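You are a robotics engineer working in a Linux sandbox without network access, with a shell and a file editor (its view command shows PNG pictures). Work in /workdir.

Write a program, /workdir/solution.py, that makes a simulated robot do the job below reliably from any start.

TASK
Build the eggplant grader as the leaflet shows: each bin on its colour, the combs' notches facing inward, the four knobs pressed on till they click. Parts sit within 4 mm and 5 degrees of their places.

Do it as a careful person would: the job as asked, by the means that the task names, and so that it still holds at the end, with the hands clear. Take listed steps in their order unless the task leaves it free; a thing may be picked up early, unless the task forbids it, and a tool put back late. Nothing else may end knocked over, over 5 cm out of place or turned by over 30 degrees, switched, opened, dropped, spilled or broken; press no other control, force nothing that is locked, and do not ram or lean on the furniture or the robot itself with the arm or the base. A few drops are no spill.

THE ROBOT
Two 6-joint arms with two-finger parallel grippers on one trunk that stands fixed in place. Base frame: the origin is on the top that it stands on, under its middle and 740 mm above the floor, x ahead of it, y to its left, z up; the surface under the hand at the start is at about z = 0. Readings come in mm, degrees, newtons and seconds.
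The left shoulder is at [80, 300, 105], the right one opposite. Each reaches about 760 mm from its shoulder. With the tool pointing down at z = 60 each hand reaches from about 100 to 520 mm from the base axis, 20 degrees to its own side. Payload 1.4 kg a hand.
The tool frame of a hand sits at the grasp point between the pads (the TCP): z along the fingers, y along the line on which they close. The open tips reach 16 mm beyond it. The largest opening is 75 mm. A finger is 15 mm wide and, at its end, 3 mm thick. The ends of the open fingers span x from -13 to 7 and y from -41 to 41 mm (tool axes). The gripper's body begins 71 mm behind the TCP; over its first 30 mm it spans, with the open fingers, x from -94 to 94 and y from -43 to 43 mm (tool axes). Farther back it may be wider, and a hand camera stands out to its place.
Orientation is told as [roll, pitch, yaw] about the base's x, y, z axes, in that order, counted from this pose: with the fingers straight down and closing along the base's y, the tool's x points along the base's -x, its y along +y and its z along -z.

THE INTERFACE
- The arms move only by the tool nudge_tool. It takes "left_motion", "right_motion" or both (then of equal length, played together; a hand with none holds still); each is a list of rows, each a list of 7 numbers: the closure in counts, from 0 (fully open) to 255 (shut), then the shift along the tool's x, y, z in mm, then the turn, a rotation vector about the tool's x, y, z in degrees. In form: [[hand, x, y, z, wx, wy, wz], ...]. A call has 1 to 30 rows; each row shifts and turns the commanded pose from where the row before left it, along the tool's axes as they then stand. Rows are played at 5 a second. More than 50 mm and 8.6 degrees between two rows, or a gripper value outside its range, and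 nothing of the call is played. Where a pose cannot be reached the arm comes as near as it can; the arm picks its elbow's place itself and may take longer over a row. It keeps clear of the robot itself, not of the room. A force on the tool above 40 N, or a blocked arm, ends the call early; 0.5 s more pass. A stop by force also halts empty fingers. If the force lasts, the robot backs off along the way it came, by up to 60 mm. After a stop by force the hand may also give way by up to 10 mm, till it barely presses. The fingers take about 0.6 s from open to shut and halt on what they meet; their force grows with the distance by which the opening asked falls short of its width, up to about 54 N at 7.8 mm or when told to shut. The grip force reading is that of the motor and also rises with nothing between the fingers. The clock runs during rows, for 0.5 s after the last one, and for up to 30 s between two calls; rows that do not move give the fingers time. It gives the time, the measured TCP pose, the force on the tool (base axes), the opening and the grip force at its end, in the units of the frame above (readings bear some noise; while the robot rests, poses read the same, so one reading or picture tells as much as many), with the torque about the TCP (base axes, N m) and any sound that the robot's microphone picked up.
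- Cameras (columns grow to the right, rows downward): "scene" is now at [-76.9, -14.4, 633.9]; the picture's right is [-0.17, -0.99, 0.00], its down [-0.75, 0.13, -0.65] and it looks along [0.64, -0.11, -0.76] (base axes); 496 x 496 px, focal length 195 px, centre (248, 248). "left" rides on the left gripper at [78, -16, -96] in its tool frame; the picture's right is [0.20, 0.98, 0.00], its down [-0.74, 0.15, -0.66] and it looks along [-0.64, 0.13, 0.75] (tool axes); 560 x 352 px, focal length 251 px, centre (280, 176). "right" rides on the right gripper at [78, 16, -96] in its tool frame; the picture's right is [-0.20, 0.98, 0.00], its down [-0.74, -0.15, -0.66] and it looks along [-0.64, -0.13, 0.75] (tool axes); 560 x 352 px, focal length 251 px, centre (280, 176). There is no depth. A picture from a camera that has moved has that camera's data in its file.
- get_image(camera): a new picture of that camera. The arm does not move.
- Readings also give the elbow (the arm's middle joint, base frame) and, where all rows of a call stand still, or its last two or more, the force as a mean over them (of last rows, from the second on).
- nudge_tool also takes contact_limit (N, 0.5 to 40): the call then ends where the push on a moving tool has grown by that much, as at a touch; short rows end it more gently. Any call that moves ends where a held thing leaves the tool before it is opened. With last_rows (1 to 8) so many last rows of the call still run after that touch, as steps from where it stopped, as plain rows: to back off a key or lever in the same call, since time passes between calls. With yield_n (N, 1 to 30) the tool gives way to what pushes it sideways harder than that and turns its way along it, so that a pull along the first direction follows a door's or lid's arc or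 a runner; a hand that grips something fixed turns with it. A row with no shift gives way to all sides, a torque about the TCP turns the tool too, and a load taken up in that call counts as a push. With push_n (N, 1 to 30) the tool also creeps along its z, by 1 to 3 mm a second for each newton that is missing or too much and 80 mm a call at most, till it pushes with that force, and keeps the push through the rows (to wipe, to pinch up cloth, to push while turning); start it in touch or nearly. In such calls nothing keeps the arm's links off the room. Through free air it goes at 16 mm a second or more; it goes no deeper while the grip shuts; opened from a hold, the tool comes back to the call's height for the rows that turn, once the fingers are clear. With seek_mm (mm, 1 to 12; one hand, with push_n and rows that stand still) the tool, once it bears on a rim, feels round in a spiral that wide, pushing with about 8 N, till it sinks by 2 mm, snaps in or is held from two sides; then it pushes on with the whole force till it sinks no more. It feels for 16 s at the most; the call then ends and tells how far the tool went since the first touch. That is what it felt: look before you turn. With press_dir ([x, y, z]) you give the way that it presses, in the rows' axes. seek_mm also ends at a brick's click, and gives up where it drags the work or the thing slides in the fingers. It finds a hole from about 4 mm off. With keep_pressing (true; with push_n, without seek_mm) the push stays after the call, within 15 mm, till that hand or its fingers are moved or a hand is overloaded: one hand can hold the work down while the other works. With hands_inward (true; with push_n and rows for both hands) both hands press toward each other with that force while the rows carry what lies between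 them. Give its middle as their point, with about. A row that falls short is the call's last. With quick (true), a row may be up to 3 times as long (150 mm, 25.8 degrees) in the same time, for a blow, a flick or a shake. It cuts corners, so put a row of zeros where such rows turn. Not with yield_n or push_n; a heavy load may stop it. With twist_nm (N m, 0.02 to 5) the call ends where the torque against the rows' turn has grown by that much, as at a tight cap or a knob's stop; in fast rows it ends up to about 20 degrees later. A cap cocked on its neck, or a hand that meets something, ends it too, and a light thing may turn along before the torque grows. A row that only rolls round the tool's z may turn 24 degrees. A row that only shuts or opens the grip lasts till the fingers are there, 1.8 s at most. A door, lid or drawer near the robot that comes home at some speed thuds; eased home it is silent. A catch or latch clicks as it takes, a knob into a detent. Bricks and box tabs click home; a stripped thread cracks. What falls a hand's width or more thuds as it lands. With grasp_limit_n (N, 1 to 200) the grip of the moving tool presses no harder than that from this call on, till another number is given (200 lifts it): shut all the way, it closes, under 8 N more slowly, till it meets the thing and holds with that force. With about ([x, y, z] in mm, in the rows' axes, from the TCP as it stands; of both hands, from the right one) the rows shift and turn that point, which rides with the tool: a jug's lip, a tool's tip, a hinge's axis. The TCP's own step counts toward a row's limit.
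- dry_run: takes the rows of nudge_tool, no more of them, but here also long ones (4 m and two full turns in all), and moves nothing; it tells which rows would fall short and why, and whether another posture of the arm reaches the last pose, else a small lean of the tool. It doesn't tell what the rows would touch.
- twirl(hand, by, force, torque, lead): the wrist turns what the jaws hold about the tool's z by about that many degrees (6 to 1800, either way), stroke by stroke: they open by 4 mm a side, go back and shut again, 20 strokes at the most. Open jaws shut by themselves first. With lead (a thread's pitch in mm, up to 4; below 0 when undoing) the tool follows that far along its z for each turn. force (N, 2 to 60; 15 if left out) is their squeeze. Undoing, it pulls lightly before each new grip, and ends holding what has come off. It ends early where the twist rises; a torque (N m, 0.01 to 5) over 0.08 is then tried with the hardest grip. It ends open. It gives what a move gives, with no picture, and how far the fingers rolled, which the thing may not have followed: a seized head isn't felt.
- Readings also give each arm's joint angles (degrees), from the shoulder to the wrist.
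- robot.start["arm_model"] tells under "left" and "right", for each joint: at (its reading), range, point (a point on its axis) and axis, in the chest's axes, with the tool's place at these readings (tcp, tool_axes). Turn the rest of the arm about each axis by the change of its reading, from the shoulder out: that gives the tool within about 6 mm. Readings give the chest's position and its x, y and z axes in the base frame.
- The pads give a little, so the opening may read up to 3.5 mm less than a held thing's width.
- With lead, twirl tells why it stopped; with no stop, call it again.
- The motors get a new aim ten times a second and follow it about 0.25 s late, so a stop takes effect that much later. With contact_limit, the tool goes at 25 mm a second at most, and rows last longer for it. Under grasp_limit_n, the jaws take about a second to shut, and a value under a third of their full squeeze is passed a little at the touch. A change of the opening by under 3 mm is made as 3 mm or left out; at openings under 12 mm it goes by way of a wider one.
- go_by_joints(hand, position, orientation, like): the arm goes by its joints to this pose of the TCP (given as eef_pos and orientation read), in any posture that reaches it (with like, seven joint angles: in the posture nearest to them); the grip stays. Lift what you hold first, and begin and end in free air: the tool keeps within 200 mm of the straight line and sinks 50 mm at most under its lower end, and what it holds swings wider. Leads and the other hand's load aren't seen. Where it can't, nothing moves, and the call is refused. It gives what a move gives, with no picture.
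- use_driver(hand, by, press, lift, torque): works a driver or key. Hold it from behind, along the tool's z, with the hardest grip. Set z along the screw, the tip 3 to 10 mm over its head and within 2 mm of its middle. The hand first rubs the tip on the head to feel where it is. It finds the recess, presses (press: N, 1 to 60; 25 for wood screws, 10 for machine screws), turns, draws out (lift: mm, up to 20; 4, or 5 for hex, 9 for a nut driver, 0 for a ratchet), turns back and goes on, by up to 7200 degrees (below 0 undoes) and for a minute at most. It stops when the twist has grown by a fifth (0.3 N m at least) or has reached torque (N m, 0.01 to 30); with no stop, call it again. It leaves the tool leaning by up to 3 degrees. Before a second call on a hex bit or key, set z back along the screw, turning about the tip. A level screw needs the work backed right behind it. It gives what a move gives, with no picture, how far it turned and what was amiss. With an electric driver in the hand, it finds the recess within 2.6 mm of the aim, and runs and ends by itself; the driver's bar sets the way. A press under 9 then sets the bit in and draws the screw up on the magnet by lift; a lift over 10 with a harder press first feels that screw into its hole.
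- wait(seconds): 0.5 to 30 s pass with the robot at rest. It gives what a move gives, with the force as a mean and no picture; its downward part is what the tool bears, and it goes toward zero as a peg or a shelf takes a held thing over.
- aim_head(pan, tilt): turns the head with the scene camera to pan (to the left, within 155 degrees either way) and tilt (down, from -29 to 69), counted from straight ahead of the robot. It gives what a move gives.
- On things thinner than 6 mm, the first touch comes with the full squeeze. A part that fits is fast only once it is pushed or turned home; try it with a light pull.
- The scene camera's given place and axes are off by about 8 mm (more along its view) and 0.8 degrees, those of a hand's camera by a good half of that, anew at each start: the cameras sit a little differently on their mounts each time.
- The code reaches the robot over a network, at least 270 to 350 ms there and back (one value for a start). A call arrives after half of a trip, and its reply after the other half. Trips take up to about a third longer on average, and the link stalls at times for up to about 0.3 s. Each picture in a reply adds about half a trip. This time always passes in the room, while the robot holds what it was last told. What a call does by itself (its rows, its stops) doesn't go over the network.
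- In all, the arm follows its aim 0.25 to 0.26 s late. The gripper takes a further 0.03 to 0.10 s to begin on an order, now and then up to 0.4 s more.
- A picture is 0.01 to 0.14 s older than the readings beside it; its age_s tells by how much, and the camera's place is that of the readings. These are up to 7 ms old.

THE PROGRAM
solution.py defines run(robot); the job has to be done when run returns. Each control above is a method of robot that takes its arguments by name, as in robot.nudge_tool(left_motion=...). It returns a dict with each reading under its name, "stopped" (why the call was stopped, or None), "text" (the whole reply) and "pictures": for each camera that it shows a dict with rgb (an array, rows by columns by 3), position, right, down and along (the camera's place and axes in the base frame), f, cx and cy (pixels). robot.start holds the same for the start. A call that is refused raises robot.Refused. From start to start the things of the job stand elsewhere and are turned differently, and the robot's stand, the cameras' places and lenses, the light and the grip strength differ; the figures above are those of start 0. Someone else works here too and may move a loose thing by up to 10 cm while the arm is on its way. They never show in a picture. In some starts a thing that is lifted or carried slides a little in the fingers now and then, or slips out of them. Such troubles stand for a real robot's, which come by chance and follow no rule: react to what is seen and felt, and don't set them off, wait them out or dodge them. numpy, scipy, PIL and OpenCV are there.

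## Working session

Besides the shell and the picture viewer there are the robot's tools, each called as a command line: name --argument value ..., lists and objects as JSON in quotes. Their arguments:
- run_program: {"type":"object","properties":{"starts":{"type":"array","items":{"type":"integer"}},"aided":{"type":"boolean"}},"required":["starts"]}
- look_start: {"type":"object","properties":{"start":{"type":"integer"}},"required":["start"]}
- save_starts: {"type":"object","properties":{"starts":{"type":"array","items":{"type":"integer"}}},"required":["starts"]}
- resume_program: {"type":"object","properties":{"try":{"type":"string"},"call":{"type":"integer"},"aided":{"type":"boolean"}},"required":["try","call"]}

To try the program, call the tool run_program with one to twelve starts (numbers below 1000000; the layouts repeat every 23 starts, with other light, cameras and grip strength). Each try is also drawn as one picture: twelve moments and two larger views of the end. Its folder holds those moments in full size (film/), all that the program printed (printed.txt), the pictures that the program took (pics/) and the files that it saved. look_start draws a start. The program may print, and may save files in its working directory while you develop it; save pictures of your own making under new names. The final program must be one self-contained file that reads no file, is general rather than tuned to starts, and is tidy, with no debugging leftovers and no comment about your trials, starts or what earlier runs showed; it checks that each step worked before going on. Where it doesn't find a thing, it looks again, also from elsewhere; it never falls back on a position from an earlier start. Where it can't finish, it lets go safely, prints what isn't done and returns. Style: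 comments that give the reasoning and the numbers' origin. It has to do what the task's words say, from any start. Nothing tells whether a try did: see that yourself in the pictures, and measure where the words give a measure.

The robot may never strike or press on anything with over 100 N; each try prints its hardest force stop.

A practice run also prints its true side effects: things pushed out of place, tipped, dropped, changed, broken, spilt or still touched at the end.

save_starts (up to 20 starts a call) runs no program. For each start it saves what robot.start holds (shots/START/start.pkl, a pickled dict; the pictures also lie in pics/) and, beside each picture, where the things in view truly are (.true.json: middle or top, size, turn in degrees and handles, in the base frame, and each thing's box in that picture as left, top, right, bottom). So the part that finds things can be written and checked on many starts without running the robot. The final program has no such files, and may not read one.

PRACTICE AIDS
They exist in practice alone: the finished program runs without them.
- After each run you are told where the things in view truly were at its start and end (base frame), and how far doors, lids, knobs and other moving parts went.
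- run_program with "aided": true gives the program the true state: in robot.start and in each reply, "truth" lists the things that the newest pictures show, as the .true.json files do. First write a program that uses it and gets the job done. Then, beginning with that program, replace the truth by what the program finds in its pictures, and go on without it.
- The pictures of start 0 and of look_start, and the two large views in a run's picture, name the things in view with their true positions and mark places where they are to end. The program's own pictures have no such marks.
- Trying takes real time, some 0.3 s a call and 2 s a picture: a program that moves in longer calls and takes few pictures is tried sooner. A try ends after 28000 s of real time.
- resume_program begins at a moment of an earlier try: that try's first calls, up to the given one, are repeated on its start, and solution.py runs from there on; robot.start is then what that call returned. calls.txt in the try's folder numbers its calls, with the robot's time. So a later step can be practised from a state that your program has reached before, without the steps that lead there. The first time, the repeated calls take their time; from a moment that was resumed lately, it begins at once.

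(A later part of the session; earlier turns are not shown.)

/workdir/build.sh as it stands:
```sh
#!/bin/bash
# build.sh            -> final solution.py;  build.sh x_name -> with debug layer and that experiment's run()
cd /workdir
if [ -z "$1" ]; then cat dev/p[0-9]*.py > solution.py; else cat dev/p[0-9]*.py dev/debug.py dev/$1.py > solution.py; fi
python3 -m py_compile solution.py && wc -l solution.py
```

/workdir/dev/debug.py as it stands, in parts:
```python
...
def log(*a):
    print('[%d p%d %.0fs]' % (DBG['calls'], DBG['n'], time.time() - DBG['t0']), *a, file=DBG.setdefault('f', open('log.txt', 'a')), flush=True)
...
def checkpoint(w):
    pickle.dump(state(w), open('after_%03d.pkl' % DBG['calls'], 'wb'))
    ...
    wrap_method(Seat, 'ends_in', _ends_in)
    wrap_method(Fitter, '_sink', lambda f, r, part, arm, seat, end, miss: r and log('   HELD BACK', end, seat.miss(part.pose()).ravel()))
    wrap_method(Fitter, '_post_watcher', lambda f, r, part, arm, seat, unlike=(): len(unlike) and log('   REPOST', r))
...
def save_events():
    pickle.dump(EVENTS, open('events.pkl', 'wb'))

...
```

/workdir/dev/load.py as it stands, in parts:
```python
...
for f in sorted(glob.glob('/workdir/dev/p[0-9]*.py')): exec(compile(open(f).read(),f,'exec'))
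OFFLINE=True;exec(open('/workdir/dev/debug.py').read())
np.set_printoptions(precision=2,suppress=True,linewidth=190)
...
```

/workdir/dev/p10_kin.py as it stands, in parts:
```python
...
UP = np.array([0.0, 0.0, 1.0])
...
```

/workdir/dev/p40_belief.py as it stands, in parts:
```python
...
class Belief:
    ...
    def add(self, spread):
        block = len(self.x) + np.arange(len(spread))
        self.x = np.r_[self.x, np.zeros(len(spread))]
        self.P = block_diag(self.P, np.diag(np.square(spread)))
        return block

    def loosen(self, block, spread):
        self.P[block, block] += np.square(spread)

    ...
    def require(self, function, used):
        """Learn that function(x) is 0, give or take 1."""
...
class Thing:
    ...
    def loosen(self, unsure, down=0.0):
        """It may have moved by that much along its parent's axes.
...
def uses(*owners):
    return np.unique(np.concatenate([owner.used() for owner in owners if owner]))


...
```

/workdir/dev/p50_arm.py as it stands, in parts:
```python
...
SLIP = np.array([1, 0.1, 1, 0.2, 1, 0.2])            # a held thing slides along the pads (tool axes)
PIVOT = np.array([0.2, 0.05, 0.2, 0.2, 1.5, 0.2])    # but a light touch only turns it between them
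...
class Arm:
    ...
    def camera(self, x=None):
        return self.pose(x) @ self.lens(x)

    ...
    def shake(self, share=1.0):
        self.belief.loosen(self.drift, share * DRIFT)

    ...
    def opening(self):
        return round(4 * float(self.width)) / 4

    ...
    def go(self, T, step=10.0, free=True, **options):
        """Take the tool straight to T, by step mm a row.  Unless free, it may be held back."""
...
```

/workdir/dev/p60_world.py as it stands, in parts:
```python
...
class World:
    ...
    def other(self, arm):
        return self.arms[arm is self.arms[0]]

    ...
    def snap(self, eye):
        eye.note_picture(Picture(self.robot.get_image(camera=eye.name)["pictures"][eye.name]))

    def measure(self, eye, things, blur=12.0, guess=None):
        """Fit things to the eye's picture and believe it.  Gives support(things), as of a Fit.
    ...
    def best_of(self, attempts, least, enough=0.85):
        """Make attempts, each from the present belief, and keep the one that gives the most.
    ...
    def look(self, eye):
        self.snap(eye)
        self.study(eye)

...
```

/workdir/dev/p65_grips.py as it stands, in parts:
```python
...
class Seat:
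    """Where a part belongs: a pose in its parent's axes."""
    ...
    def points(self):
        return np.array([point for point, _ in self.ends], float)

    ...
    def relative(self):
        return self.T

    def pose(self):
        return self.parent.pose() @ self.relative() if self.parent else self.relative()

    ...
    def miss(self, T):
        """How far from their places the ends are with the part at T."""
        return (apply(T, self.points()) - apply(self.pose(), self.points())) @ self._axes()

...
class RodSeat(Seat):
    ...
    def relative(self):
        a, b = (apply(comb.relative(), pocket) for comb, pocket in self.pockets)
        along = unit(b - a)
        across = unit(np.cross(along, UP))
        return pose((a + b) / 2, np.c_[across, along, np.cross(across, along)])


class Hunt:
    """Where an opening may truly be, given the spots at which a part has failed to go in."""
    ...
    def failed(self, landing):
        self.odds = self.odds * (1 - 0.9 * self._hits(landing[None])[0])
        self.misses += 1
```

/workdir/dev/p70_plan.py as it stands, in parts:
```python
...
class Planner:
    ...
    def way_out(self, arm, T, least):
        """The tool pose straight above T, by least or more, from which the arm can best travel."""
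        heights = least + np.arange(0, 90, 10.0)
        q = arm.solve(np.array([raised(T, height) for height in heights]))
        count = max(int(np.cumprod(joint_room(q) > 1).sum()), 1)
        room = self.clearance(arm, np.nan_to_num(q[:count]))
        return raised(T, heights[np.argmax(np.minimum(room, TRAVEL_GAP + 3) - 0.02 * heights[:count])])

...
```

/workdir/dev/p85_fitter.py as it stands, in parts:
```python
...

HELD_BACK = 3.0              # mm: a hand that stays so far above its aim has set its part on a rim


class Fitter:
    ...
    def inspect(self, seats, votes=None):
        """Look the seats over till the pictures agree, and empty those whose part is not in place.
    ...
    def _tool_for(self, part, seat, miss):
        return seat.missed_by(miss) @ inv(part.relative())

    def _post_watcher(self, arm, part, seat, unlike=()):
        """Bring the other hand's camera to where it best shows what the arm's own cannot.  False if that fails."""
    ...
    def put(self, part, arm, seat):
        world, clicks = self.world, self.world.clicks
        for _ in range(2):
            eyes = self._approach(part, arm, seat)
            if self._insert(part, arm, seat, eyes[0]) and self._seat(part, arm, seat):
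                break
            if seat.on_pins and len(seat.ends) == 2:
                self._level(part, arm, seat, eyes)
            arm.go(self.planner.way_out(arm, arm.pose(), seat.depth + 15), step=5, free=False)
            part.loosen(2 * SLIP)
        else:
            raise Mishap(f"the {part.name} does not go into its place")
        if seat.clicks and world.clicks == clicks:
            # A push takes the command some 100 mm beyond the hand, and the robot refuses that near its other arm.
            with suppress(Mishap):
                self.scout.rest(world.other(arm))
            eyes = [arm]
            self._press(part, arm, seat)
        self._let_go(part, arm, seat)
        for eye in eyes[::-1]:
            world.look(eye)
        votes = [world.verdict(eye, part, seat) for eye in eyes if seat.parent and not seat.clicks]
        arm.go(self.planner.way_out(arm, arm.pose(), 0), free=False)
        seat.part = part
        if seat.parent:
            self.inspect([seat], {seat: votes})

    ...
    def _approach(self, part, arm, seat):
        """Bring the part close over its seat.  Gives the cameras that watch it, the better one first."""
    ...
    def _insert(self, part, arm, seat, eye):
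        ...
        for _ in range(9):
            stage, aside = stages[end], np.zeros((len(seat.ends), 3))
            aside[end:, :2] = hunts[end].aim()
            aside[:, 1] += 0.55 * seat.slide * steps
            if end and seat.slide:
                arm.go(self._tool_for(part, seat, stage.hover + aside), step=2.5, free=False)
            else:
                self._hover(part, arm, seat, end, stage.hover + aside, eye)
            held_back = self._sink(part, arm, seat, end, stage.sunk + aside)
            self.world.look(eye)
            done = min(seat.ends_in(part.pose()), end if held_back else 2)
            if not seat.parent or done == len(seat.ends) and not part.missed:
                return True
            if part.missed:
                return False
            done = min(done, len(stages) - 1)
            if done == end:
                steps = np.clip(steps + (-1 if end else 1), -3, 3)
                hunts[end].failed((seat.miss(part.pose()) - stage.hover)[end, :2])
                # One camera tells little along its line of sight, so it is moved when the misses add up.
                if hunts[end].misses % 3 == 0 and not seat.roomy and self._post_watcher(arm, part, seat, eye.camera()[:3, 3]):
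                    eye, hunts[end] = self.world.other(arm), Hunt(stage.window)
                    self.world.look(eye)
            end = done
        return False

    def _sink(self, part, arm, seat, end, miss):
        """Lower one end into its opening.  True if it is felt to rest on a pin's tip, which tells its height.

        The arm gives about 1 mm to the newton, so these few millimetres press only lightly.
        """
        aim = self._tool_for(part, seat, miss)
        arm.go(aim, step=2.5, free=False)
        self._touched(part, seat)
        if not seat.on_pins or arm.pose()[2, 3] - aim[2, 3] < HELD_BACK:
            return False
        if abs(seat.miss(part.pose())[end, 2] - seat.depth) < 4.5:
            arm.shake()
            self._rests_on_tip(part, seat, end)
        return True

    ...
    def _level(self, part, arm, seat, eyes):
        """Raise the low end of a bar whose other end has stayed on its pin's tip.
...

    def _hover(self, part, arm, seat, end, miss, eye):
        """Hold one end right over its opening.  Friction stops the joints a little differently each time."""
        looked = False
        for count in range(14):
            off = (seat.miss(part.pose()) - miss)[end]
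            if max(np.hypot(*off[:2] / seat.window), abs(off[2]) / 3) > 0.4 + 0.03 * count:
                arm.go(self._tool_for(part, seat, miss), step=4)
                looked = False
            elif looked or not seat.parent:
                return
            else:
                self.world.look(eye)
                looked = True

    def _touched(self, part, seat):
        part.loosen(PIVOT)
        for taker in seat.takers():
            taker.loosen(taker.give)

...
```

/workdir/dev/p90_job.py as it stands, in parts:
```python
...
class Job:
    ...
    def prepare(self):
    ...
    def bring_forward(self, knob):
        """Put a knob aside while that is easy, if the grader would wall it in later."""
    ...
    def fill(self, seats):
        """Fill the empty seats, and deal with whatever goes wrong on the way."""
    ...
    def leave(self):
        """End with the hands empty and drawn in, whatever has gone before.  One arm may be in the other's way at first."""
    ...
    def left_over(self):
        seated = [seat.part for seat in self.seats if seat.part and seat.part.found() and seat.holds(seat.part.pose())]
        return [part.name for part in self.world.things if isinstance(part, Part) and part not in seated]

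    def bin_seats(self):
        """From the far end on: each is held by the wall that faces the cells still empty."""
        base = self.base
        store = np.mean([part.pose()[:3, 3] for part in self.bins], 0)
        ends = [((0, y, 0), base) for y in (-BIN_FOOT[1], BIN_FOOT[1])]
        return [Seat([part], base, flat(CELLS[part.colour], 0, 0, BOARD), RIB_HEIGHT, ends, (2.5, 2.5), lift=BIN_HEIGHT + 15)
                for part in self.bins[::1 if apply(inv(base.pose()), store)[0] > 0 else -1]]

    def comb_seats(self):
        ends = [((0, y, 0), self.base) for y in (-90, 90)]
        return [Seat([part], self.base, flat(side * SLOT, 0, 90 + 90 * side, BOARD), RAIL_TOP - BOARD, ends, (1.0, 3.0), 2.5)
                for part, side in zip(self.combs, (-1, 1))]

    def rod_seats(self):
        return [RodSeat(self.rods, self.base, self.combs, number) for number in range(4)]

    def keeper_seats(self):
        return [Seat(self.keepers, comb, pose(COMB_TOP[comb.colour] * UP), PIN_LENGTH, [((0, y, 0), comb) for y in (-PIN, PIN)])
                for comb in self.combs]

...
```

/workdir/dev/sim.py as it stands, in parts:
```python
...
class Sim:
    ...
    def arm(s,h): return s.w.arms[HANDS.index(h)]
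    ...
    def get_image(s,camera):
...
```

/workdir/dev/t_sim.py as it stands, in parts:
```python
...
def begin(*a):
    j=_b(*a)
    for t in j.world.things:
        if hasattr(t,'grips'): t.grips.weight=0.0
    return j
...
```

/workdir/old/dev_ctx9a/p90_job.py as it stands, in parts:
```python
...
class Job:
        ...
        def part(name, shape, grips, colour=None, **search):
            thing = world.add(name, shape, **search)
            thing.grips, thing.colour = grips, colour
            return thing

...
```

View /workdir/v/a.png

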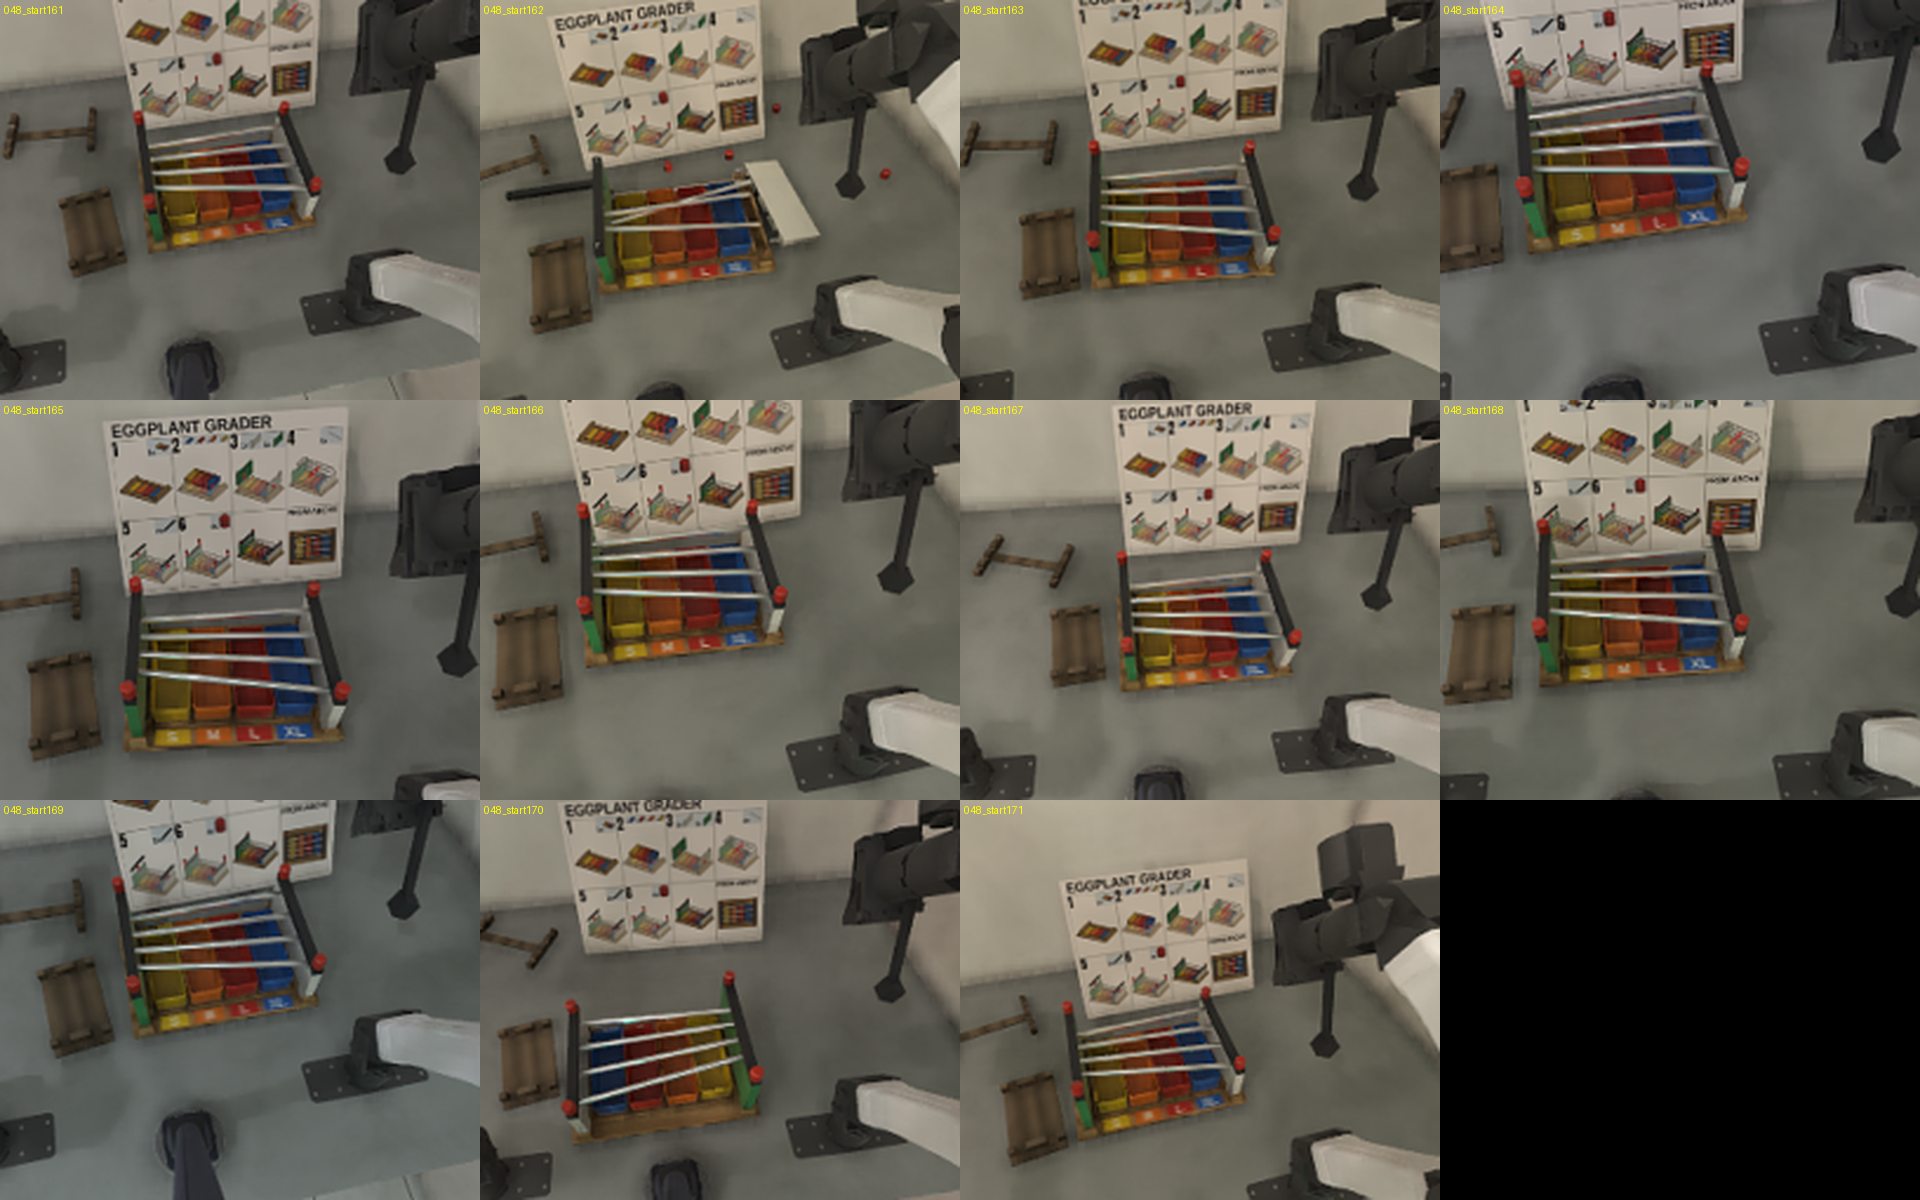

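```bash
cd /workdir && cat dev/ed.py && python3 - <<'EOF'
import re
p='dev/p85_fitter.py'; s=open(p).read()
def sub(a,b):
    global s
    assert s.count(a)==1,(s.count(a),a)
    s=s.replace(a,b)
sub('''HELD_BACK = 3.0              # mm: a hand that stays so far above its aim has set its part on a rim
''','''HELD_BACK = 3.0              # mm: a hand that stays so far above its aim has set its part on a rim,
BORNE_UP = 2.5               # N: as has one that is pushed up so hard (sinking freely, it reads under 2)
''')
sub('''            if seat.on_pins and len(seat.ends) == 2:
                self._level(part, arm, seat, eyes)
''','')
sub('''held_back = self._sink(part, arm, seat, end, stage.sunk + aside)''','''held_back = self._sink(part, arm, seat, end, stage.sunk + aside, eye)''')
sub('''            done = min(done, len(stages) - 1)
            if done == end:
                steps = np.clip(steps + (-1 if end else 1), -3, 3)
                hunts[end].failed((seat.miss(part.pose()) - stage.hover)[end, :2])
                # One camera tells little along its line of sight, so it is moved when the misses add up.
                if hunts[end].misses % 3 == 0 and not seat.roomy and self._post_watcher(arm, part, seat, eye.camera()[:3, 3]):
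                    eye, hunts[end] = self.world.other(arm), Hunt(stage.window)
                    self.world.look(eye)
            end = done
        return False
''','''            tried, end = end, min(done, len(stages) - 1)
            if end == tried or held_back:
                steps = np.clip(steps + (-1 if end else 1), -3, 3)
                hunts[end].failed((seat.miss(part.pose()) - stage.hover)[end, :2])
                # One camera tells little along its line of sight, so it is moved when the misses add up.
                if hunts[end].misses % 3 == 0 and not seat.roomy and self._post_watcher(arm, part, seat, eye.camera()[:3, 3]):
                    eye, hunts[end] = self.world.other(arm), Hunt(stage.window)
                    self.world.look(eye)
        return False
''')
a=s.index('    def _sink('); b=s.index('    def _hover(')
s=s[:a]+'''    def _sink(self, part, arm, seat, end, miss, eye):
        """Lower one end into its opening.  True if the part is felt to rest on a pin's tip, which tells its height.

        The arm gives about 1 mm to the newton, so these few millimetres press only lightly.
        """
        aim = self._tool_for(part, seat, miss)
        arm.go(aim, step=2.5, free=False)
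        self._touched(part, seat)
        if not seat.on_pins or arm.pose()[2, 3] - aim[2, 3] < HELD_BACK and arm.force[2] < BORNE_UP:
            return False
        arm.shake()
        if end:
            self._find_high_end(part, seat, [eye] + [arm] * (eye is not arm))
        elif abs(seat.miss(part.pose())[end, 2] - seat.depth) < 4.5:
            self._rests_on_tip(part, seat, end)
        return True

    def _rests_on_tip(self, part, seat, end):
        def above_tip(x):
            return (part.pose(x) @ np.r_[seat.points()[end], 1] - seat.parent.pose(x) @ top)[2:3] / 0.6

        top = seat.relative() @ np.r_[seat.points()[end] + seat.depth * UP, 1]
        self.world.belief.require(above_tip, uses(part, seat.parent))

    def _find_high_end(self, part, seat, eyes):
        """Tell from pictures which end of a bar is on its pin's tip: it may be the one that seemed to have gone in.

        Then the bar has turned in the fingers farther than a fit can follow, so each end is tried as the high one.
        Pushed on, it would tilt by 7 degrees, wedge on the other pin and take the comb along when it is lifted.
        """
        def high_at(end):
            part.loosen(4 * PIVOT)
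            self._rests_on_tip(part, seat, end)
            return np.mean([self.world.measure(eye, [part, seat.parent])([part])[1] for eye in eyes])

        for eye in eyes:
            self.world.snap(eye)
        self.world.best_of([partial(high_at, end) for end in (1, 0)], 0.3, 1.0)

'''+s[b:]
open(p,'w').write(s)
p='dev/debug.py'; s=open(p).read()
sub("lambda f, r, part, arm, seat, end, miss: r and log('   HELD BACK'","lambda f, r, part, arm, seat, end, miss, eye: r and log('   HELD BACK'")
open(p,'w').write(s)
EOF
sed -n 45,135p dev/debug.py; cat dev/x_all.py
```

```text
def sub(f, a, b, n=1):
    f = f if '/' in f else __import__('glob').glob('/workdir/dev/%s*.py' % f)[0]
    s = open(f).read()
    assert s.count(a) >= 1, (f, a)
    open(f, 'w').write(s.replace(a, b) if n == 0 else s.replace(a, b, n))
def cut(f, start, end, new):
    f = __import__('glob').glob('/workdir/dev/%s*.py' % f)[0]
    s = open(f).read(); a = s.index(start); b = s.index(end, a) if end else len(s)
    open(f, 'w').write(s[:a] + new + s[b:])
        def call(**k):
            DBG['calls'] += 1
            if DBG['calls'] > globals().get('CAP', 1500): raise RuntimeError('call cap')
            r = getattr(s.r, name)(**k); DBG['last'] = r
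            if r.get('stopped') or 'out of reach' in r['text'] or 'heard' in r['text']: log('CALL', name, r.get('stopped'), ' | '.join(l for l in r['text'].split('\n') if not l.startswith(('left_', 'right_', 'chest', 'head', 't:', 'left j', 'right j')))[:400])
            return r
        return call
def wrap_method(cls, name, after=None, before=None):
    f = getattr(cls, name)
    def g(self, *a, **k):
        if before: before(self, *a, **k)
        r = f(self, *a, **k)
        if after: after(self, r, *a, **k)
        return r
    setattr(cls, name, g)
def _snap(w, r, eye):
    DBG['n'] += 1
    os.makedirs('snap', exist_ok=True)
    d = DBG['last']['pictures'][eye.name]
    pickle.dump(dict(state=state(w), eye=eye.name, pic=d, calls=DBG['calls'], truth=DBG['last'].get('truth')), open('snap/%03d.pkl' % DBG['n'], 'wb'))
def _after(w, eye):
    pickle.dump(state(w), open('snap/%03d_after.pkl' % DBG['n'], 'wb'))
def short(t): return t.name.replace(' ', '')[:7]
TRUE_NAME = {'bin': 'size bin', 'comb': ('tall comb', 'short comb'), 'rod': 'grading rod', 'bar': 'keeper bar', 'knob': 'push knob'}
def versus(w, part, truth):
    '''true middle in the base's axes, estimate minus truth'''
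    if isinstance(truth, dict): truth = truth.get('things')
    for t in truth or []:
        if t['name'] == 'grader base': DBG['base'] = t
    if not truth or 'base' not in DBG or not part.found(): return ''
    B = flat(*DBG['base']['centre'][:2], DBG['base']['yaw']); mine = inv(w.things[1].pose()) @ part.pose()
    mid = apply(mine, (part.shape.low + part.shape.high) / 2)
    c = [(np.linalg.norm(apply(inv(B), t['centre']) - mid), i) for i, t in enumerate(truth) if t['name'] in TRUE_NAME[part.name.split()[-1]]]
    if not c or min(c)[0] > 40: return ''
    t = truth[min(c)[1]]; true = apply(inv(B), t['centre'])
    zs = apply(mine, part.shape.hull())[:, 2]
    return 'TRUE %s z%s tilt %s | est-true %s z %.1f %.1f' % (true, t['foot_top_z'], t['tilt'], mid - true, zs.min(), zs.max())
def _study(w, r, eye):
    for a in w.arms:
        if a.held: DBG['part'] = a.held
    v = versus(w, DBG['part'], DBG['last'].get('truth')) if 'part' in DBG else ''
    if v: log('        ', v)
    _after(w, eye); log('  look', eye.name, ' '.join(short(t) for t in w.things if t.seen), 'MISSED ' + ' '.join(short(t) for t in w.things if t.missed) if any(t.missed for t in w.things) else '')
def _find(w, r, eye, t, *a, **k):
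    _after(w, eye)
    if r: log('  found', t.name, eye.name, '%.2f' % r, t.pose()[:3, 3], '%.0f' % yaw_of(t.pose()))
if not globals().get('OFFLINE'):
    wrap_method(World, 'snap', _snap)
    wrap_method(World, 'study', _study)
    wrap_method(World, 'find', _find)
    wrap_method(World, 'sight_fingers', lambda w, r, arm: (_after(w, arm), log('  fingers', arm.name, r, w.belief.x[arm.mount])))
    wrap_method(World, 'align', lambda w, r, eye, t: (_after(w, eye), log('  align', eye.name, '%.2f' % r, w.belief.x[eye.offset], t.pose()[:3, 3])))
    _bp = best_pose
    def best_pose(gl, shape, *a):
        T, score = _bp(gl, shape, *a)
        log('  guess %.2f' % score, np.array([100 * g.score(T[None], 1.6)[0] for g in gl]).astype(int), apply(T, shape.middle()), 'yaw %.0f' % yaw_of(T), 'up', 10 * T[2, :3])
        return T, score
    def _located(s, r, part):
        _after(s.world, None); log(' LOCATED' if r else ' NOT LOCATED', part.name, versus(s.world, part, DBG['last'].get('truth')))
    wrap_method(Scout, 'locate', _located, before=lambda s, part: log(' locate', part.name, part.last_pose[:3, 3]))
    wrap_method(World, 'verify', lambda w, r, eye, t: r and (_after(w, eye), log('  confirmed', t.name, t.pose()[:3, 3], '%.0f' % yaw_of(t.pose()))))
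    wrap_method(Planner, 'route', lambda p, r, arm, goal, *a, **k: log('  route', arm.name, None if r is None else len(r), fk(arm.name, goal)[:3, 3]))
    wrap_method(Mishap, '__init__', lambda e, r, *a: log('MISHAP', *a))
def tool_info(T):
    return 'lean %.0f' % np.degrees(np.arccos(-T[2, 2]))
def _go(a, r, T, **k):
    d = difference(a.pose(), T)
    log('    go', a.name, r, 'err', d, 'F', a.force, 'w %.1f' % a.width)
def _ends_in(s, r, T):
    log('   ENDS IN', r, s.miss(T).ravel())
if not globals().get('OFFLINE'):
    wrap_method(Fitter, 'install', before=lambda f, part, seat: log('INSTALL', part.name, part.pose()[:3, 3], '->', seat.pose()[:3, 3]))
    wrap_method(Planner, 'move', lambda p, r, part, seat, *a: log(' move', None if not r else '%s cost %.1f %s %s grasp %s %s' % (r.arm.name, r.cost, 'direct' if r.seat is seat else 'via %s' % r.seat.T[:2, 3], tool_info(part.pose() @ r.grasp), apply(r.grasp, PINCH * UP), tool_info(r.seat.pose() @ r.alike @ r.grasp))))
    wrap_method(Arm, 'go', _go)
    wrap_method(Seat, 'ends_in', _ends_in)
    wrap_method(Fitter, '_sink', lambda f, r, part, arm, seat, end, miss, eye: r and log('   HELD BACK', end, seat.miss(part.pose()).ravel()))
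    wrap_method(Fitter, '_post_watcher', lambda f, r, part, arm, seat, unlike=(): len(unlike) and log('   REPOST', r))
    wrap_method(Fitter, '_hover', lambda f, r, part, arm, seat, end, miss, eye: log('   hover', end, 'aim', miss[end], 'is', seat.miss(part.pose()).ravel()))
    wrap_method(Fitter, '_take_hold', before=lambda f, arm, part, move: log('  held width %.1f' % arm.width, untwist(inv(arm.pose()) @ part.pose() @ move.grasp)))
    wrap_method(World, 'verdict', lambda w, r, eye, part, seat: r and log(' verdict' if r > 0 else ' AGAINST', eye.name, part.name, versus(w, part, DBG['last'].get('truth'))))
    wrap_method(Fitter, 'inspect', lambda f, r, seats, *a: log(' SITS', [bool(s.part) for s in seats]))
    wrap_method(Fitter, 'install', lambda f, r, part, seat: pickle.dump(state(f.world), open('after_%03d.pkl' % DBG['calls'], 'wb')))
# ----- event recorder: everything that changes the belief, so that runs can be replayed offline
EVENTS = []
def _ref(w, v):
    own = w.things + w.arms + [w.head, w]
    for i, o in enumerate(own):
        if v is o: return ('@', i)
    if isinstance(v, Move): return ('@move', _ref(w, v.arm), v.grasp, v.alike)
    if isinstance(v, list) and v and isinstance(v[0], Thing): return ('@list', [_ref(w, t) for t in v])
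    if isinstance(v, dict): return {k: x for k, x in v.items() if k not in ('pictures', 'truth', 'text')}
RESUME = None
def run(robot):
    job = begin(robot, RESUME)
    log('T0', time.time())
    try:
        if not RESUME:
            job.prepare()
            checkpoint(job.world)
        else:
            fill = job.fill
            def fill_rest(seats):
                for seat in seats:
                    for part in seat.parts:
                        if not seat.part and part not in DBG.setdefault('taken', []) and part.parent is seat.parent and seat.holds(part.pose()):
                            seat.part = part; DBG['taken'].append(part)
                fill(seats)
            job.fill = fill_rest
        job.build()
        job.leave()
        print('DONE', job.left_over(), end=' ')
    except Exception:
        print(traceback.format_exc()[-300:]); log(traceback.format_exc())
    save_events()
    print('calls', DBG['calls'], 'pics', DBG['n'], 'clicks', job.world.clicks, '%.0fs' % (time.time() - DBG['t0']))
```

```bash
cd /workdir && cat > dev/x_jam2.py <<'EOF'
CAP = 1400
RNG = np.random.default_rng(int(time.time() * 1e6) % 2 ** 31)
INJ = dict(on=None, blind=False)
def truth_of(w, eye, part, seat, tag):
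    t = w.robot.get_image(camera=eye.name).get('truth')
    t = t.get('things') if isinstance(t, dict) else t
    here = seat.pose()[:2, 3]
    out = ['%s z%s tilt %s' % (x['name'][:6], x['foot_top_z'], x['tilt']) for x in t or [] if x['name'] in ('keeper bar', 'short comb', 'tall comb') and np.linalg.norm(np.array(x['centre'][:2]) - here) < 60]
    log('JAM', tag, out, 'belief z', seat.miss(part.pose())[:, 2])
_sink0, _look0, _aim0, _insert0 = Fitter._sink, World.look, Hunt.aim, Fitter._insert
def j_look(self, eye):
    if not INJ['blind']: _look0(self, eye)
def j_aim(self):
    if INJ['on'] is not None and INJ['stage'] == INJ['bad']: return INJ['on']
    return _aim0(self)
def j_sink(self, part, arm, seat, end, miss, eye):
    if INJ['on'] is not None and INJ['bad'] == 0 and INJ['stage'] == 0:
        aim = self._tool_for(part, seat, miss)
        arm.go(aim, step=2.5, free=False); self._touched(part, seat)
        truth_of(self.world, eye, part, seat, 'bad 0 first lag %.1f F %.1f' % (arm.pose()[2, 3] - aim[2, 3], arm.force[2]))
        INJ['blind'], INJ['stage'] = True, 1
        INJ['fake'] = True
        return False
    INJ['blind'] = False
    aim = self._tool_for(part, seat, miss)
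    r = _sink0(self, part, arm, seat, end, miss, eye)
    if 'keeper' in part.name and seat.parent:
        truth_of(self.world, eye, part, seat, '%ssink %d %s lag %.1f F %.1f' % ('bad 1 ' if INJ['on'] is not None and INJ['stage'] == INJ['bad'] else '', end, r, arm.pose()[2, 3] - aim[2, 3], arm.force[2]))
    if INJ['on'] is not None:
        if end == 1: INJ['on'] = None
        elif not r: INJ['stage'] = 1
    return r
_ends0 = Seat.ends_in
def j_ends(self, T):
    return 1 if INJ.pop('fake', False) else _ends0(self, T)
def j_insert(self, part, arm, seat, eye):
    if 'keeper' in part.name and seat.parent and seat not in DBG.setdefault('jams', set()):
        DBG['jams'].add(seat)
        for k, bad in enumerate((0, 1, 0)):
            INJ.update(on=np.array([RNG.choice([-1, 1]) * RNG.uniform(2.2, 4.0), 0]), bad=bad, stage=0)
            ok = _insert0(self, part, arm, seat, eye)
            INJ.update(on=None, blind=False)
            truth_of(self.world, eye, part, seat, '  gives %s' % ok)
            if k == 2: return ok
            arm.go(self.planner.way_out(arm, arm.pose(), seat.depth + 15), step=5, free=False)
            part.loosen(2 * SLIP)
            truth_of(self.world, eye, part, seat, '  lifted')
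            eye = self._approach(part, arm, seat)[0]
    return _insert0(self, part, arm, seat, eye)
Fitter._sink, World.look, Hunt.aim, Fitter._insert, Seat.ends_in = j_sink, j_look, j_aim, j_insert, j_ends
def run(robot):
    job = begin(robot)
    try:
        job.prepare()
        checkpoint(job.world)
        for knob in job.knobs: job.bring_forward(knob)
        bins = job.bin_seats()
        for seats in (bins, bins + job.comb_seats(), job.rod_seats(), job.keeper_seats()):
            job.seats.update(seats)
            for _ in range(3):
                job.fill(seats); job.fitter.inspect(seats)
                if all(seat.part for seat in seats): break
            checkpoint(job.world); log('STEP DONE')
        job.leave()
        print('DONE', job.left_over(), end=' ')
    except Exception:
        print(traceback.format_exc()[-300:]); log(traceback.format_exc())
    save_events()
    print('calls', DBG['calls'])
EOF
(time OMP_NUM_THREADS=1 python3 dev/t_sim.py x_all 4) 2>&1 | tail -8; cat dev/t_sim.py | head -40
```

```text
DONE [] calls 616 pics 212 clicks 4 176s
yellow bin [-91.    0.1  12.7] -0.0; orange bin [-30.3   0.1  12.3] -0.2; red bin [31.1 -0.6 11.6] 179.8; blue bin [90.8  0.2 12.1] -0.2; green comb [-139.3   -0.5   11.9] 0.1; white comb [139.3  -0.3  11.9] -179.9; rod [-1.2 61.  97.7] 95.2; rod [-0.5 19.8 97.5] 91.2; rod [  0.7 -20.6  98.3] 87.2; rod [  1.2 -61.2  97.2] 84.0; keeper bar [-140.2   -0.7  117. ] -0.1; keeper bar [139.9  -0.9  92.1] -179.9; knob [139.7  93.8 106.9] 105.2; knob [140.7 -95.2 105.9] 37.9; knob [-140.3  -94.5  131.4] -0.2; knob [-140.1   94.1  130.6] 53.5; 
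real	2m57.954s
user	2m50.621s
sys	0m5.554s
# python3 dev/t_sim.py x_name start : run that experiment on the offline stand-in, in /tmp/sim/START
import glob,pickle,json,sys,os,shutil
for f in sorted(glob.glob('/workdir/dev/p[0-9]*.py')): exec(compile(open(f).read(),f,'exec'))
import time
class Fake:
    def __init__(s,n): s.start=pickle.load(open(f'/workdir/shots/{n}/start.pkl','rb'))
exec('def truth'+open('/workdir/dev/load.py').read().split('def truth')[1])
exec(compile(open('/workdir/dev/sim.py').read(),'sim.py','exec'))
n=int(sys.argv[2]);d=f'/tmp/sim/{n}';shutil.rmtree(d,ignore_errors=True);os.makedirs(d);os.chdir(d)
sim=Sim(n)
for f in ('debug',sys.argv[1]): exec(compile(open(f'/workdir/dev/{f}.py').read(),f,'exec'))
_b=begin
def begin(*a):
    j=_b(*a)
    for t in j.world.things:
        if hasattr(t,'grips'): t.grips.weight=0.0
    return j
run(sim)
for t in sim.w.things[2:]:
    T=inv(sim.j.base.pose())@t.pose()
    if hasattr(t,'grips') and np.abs(T[:2,3]).max()<160: print(t.name,T[:3,3],'%.1f'%yaw_of(T),end='; ')
```

```bash
cd /workdir && ./build.sh x_jam2
```

```text
3325 solution.py
```

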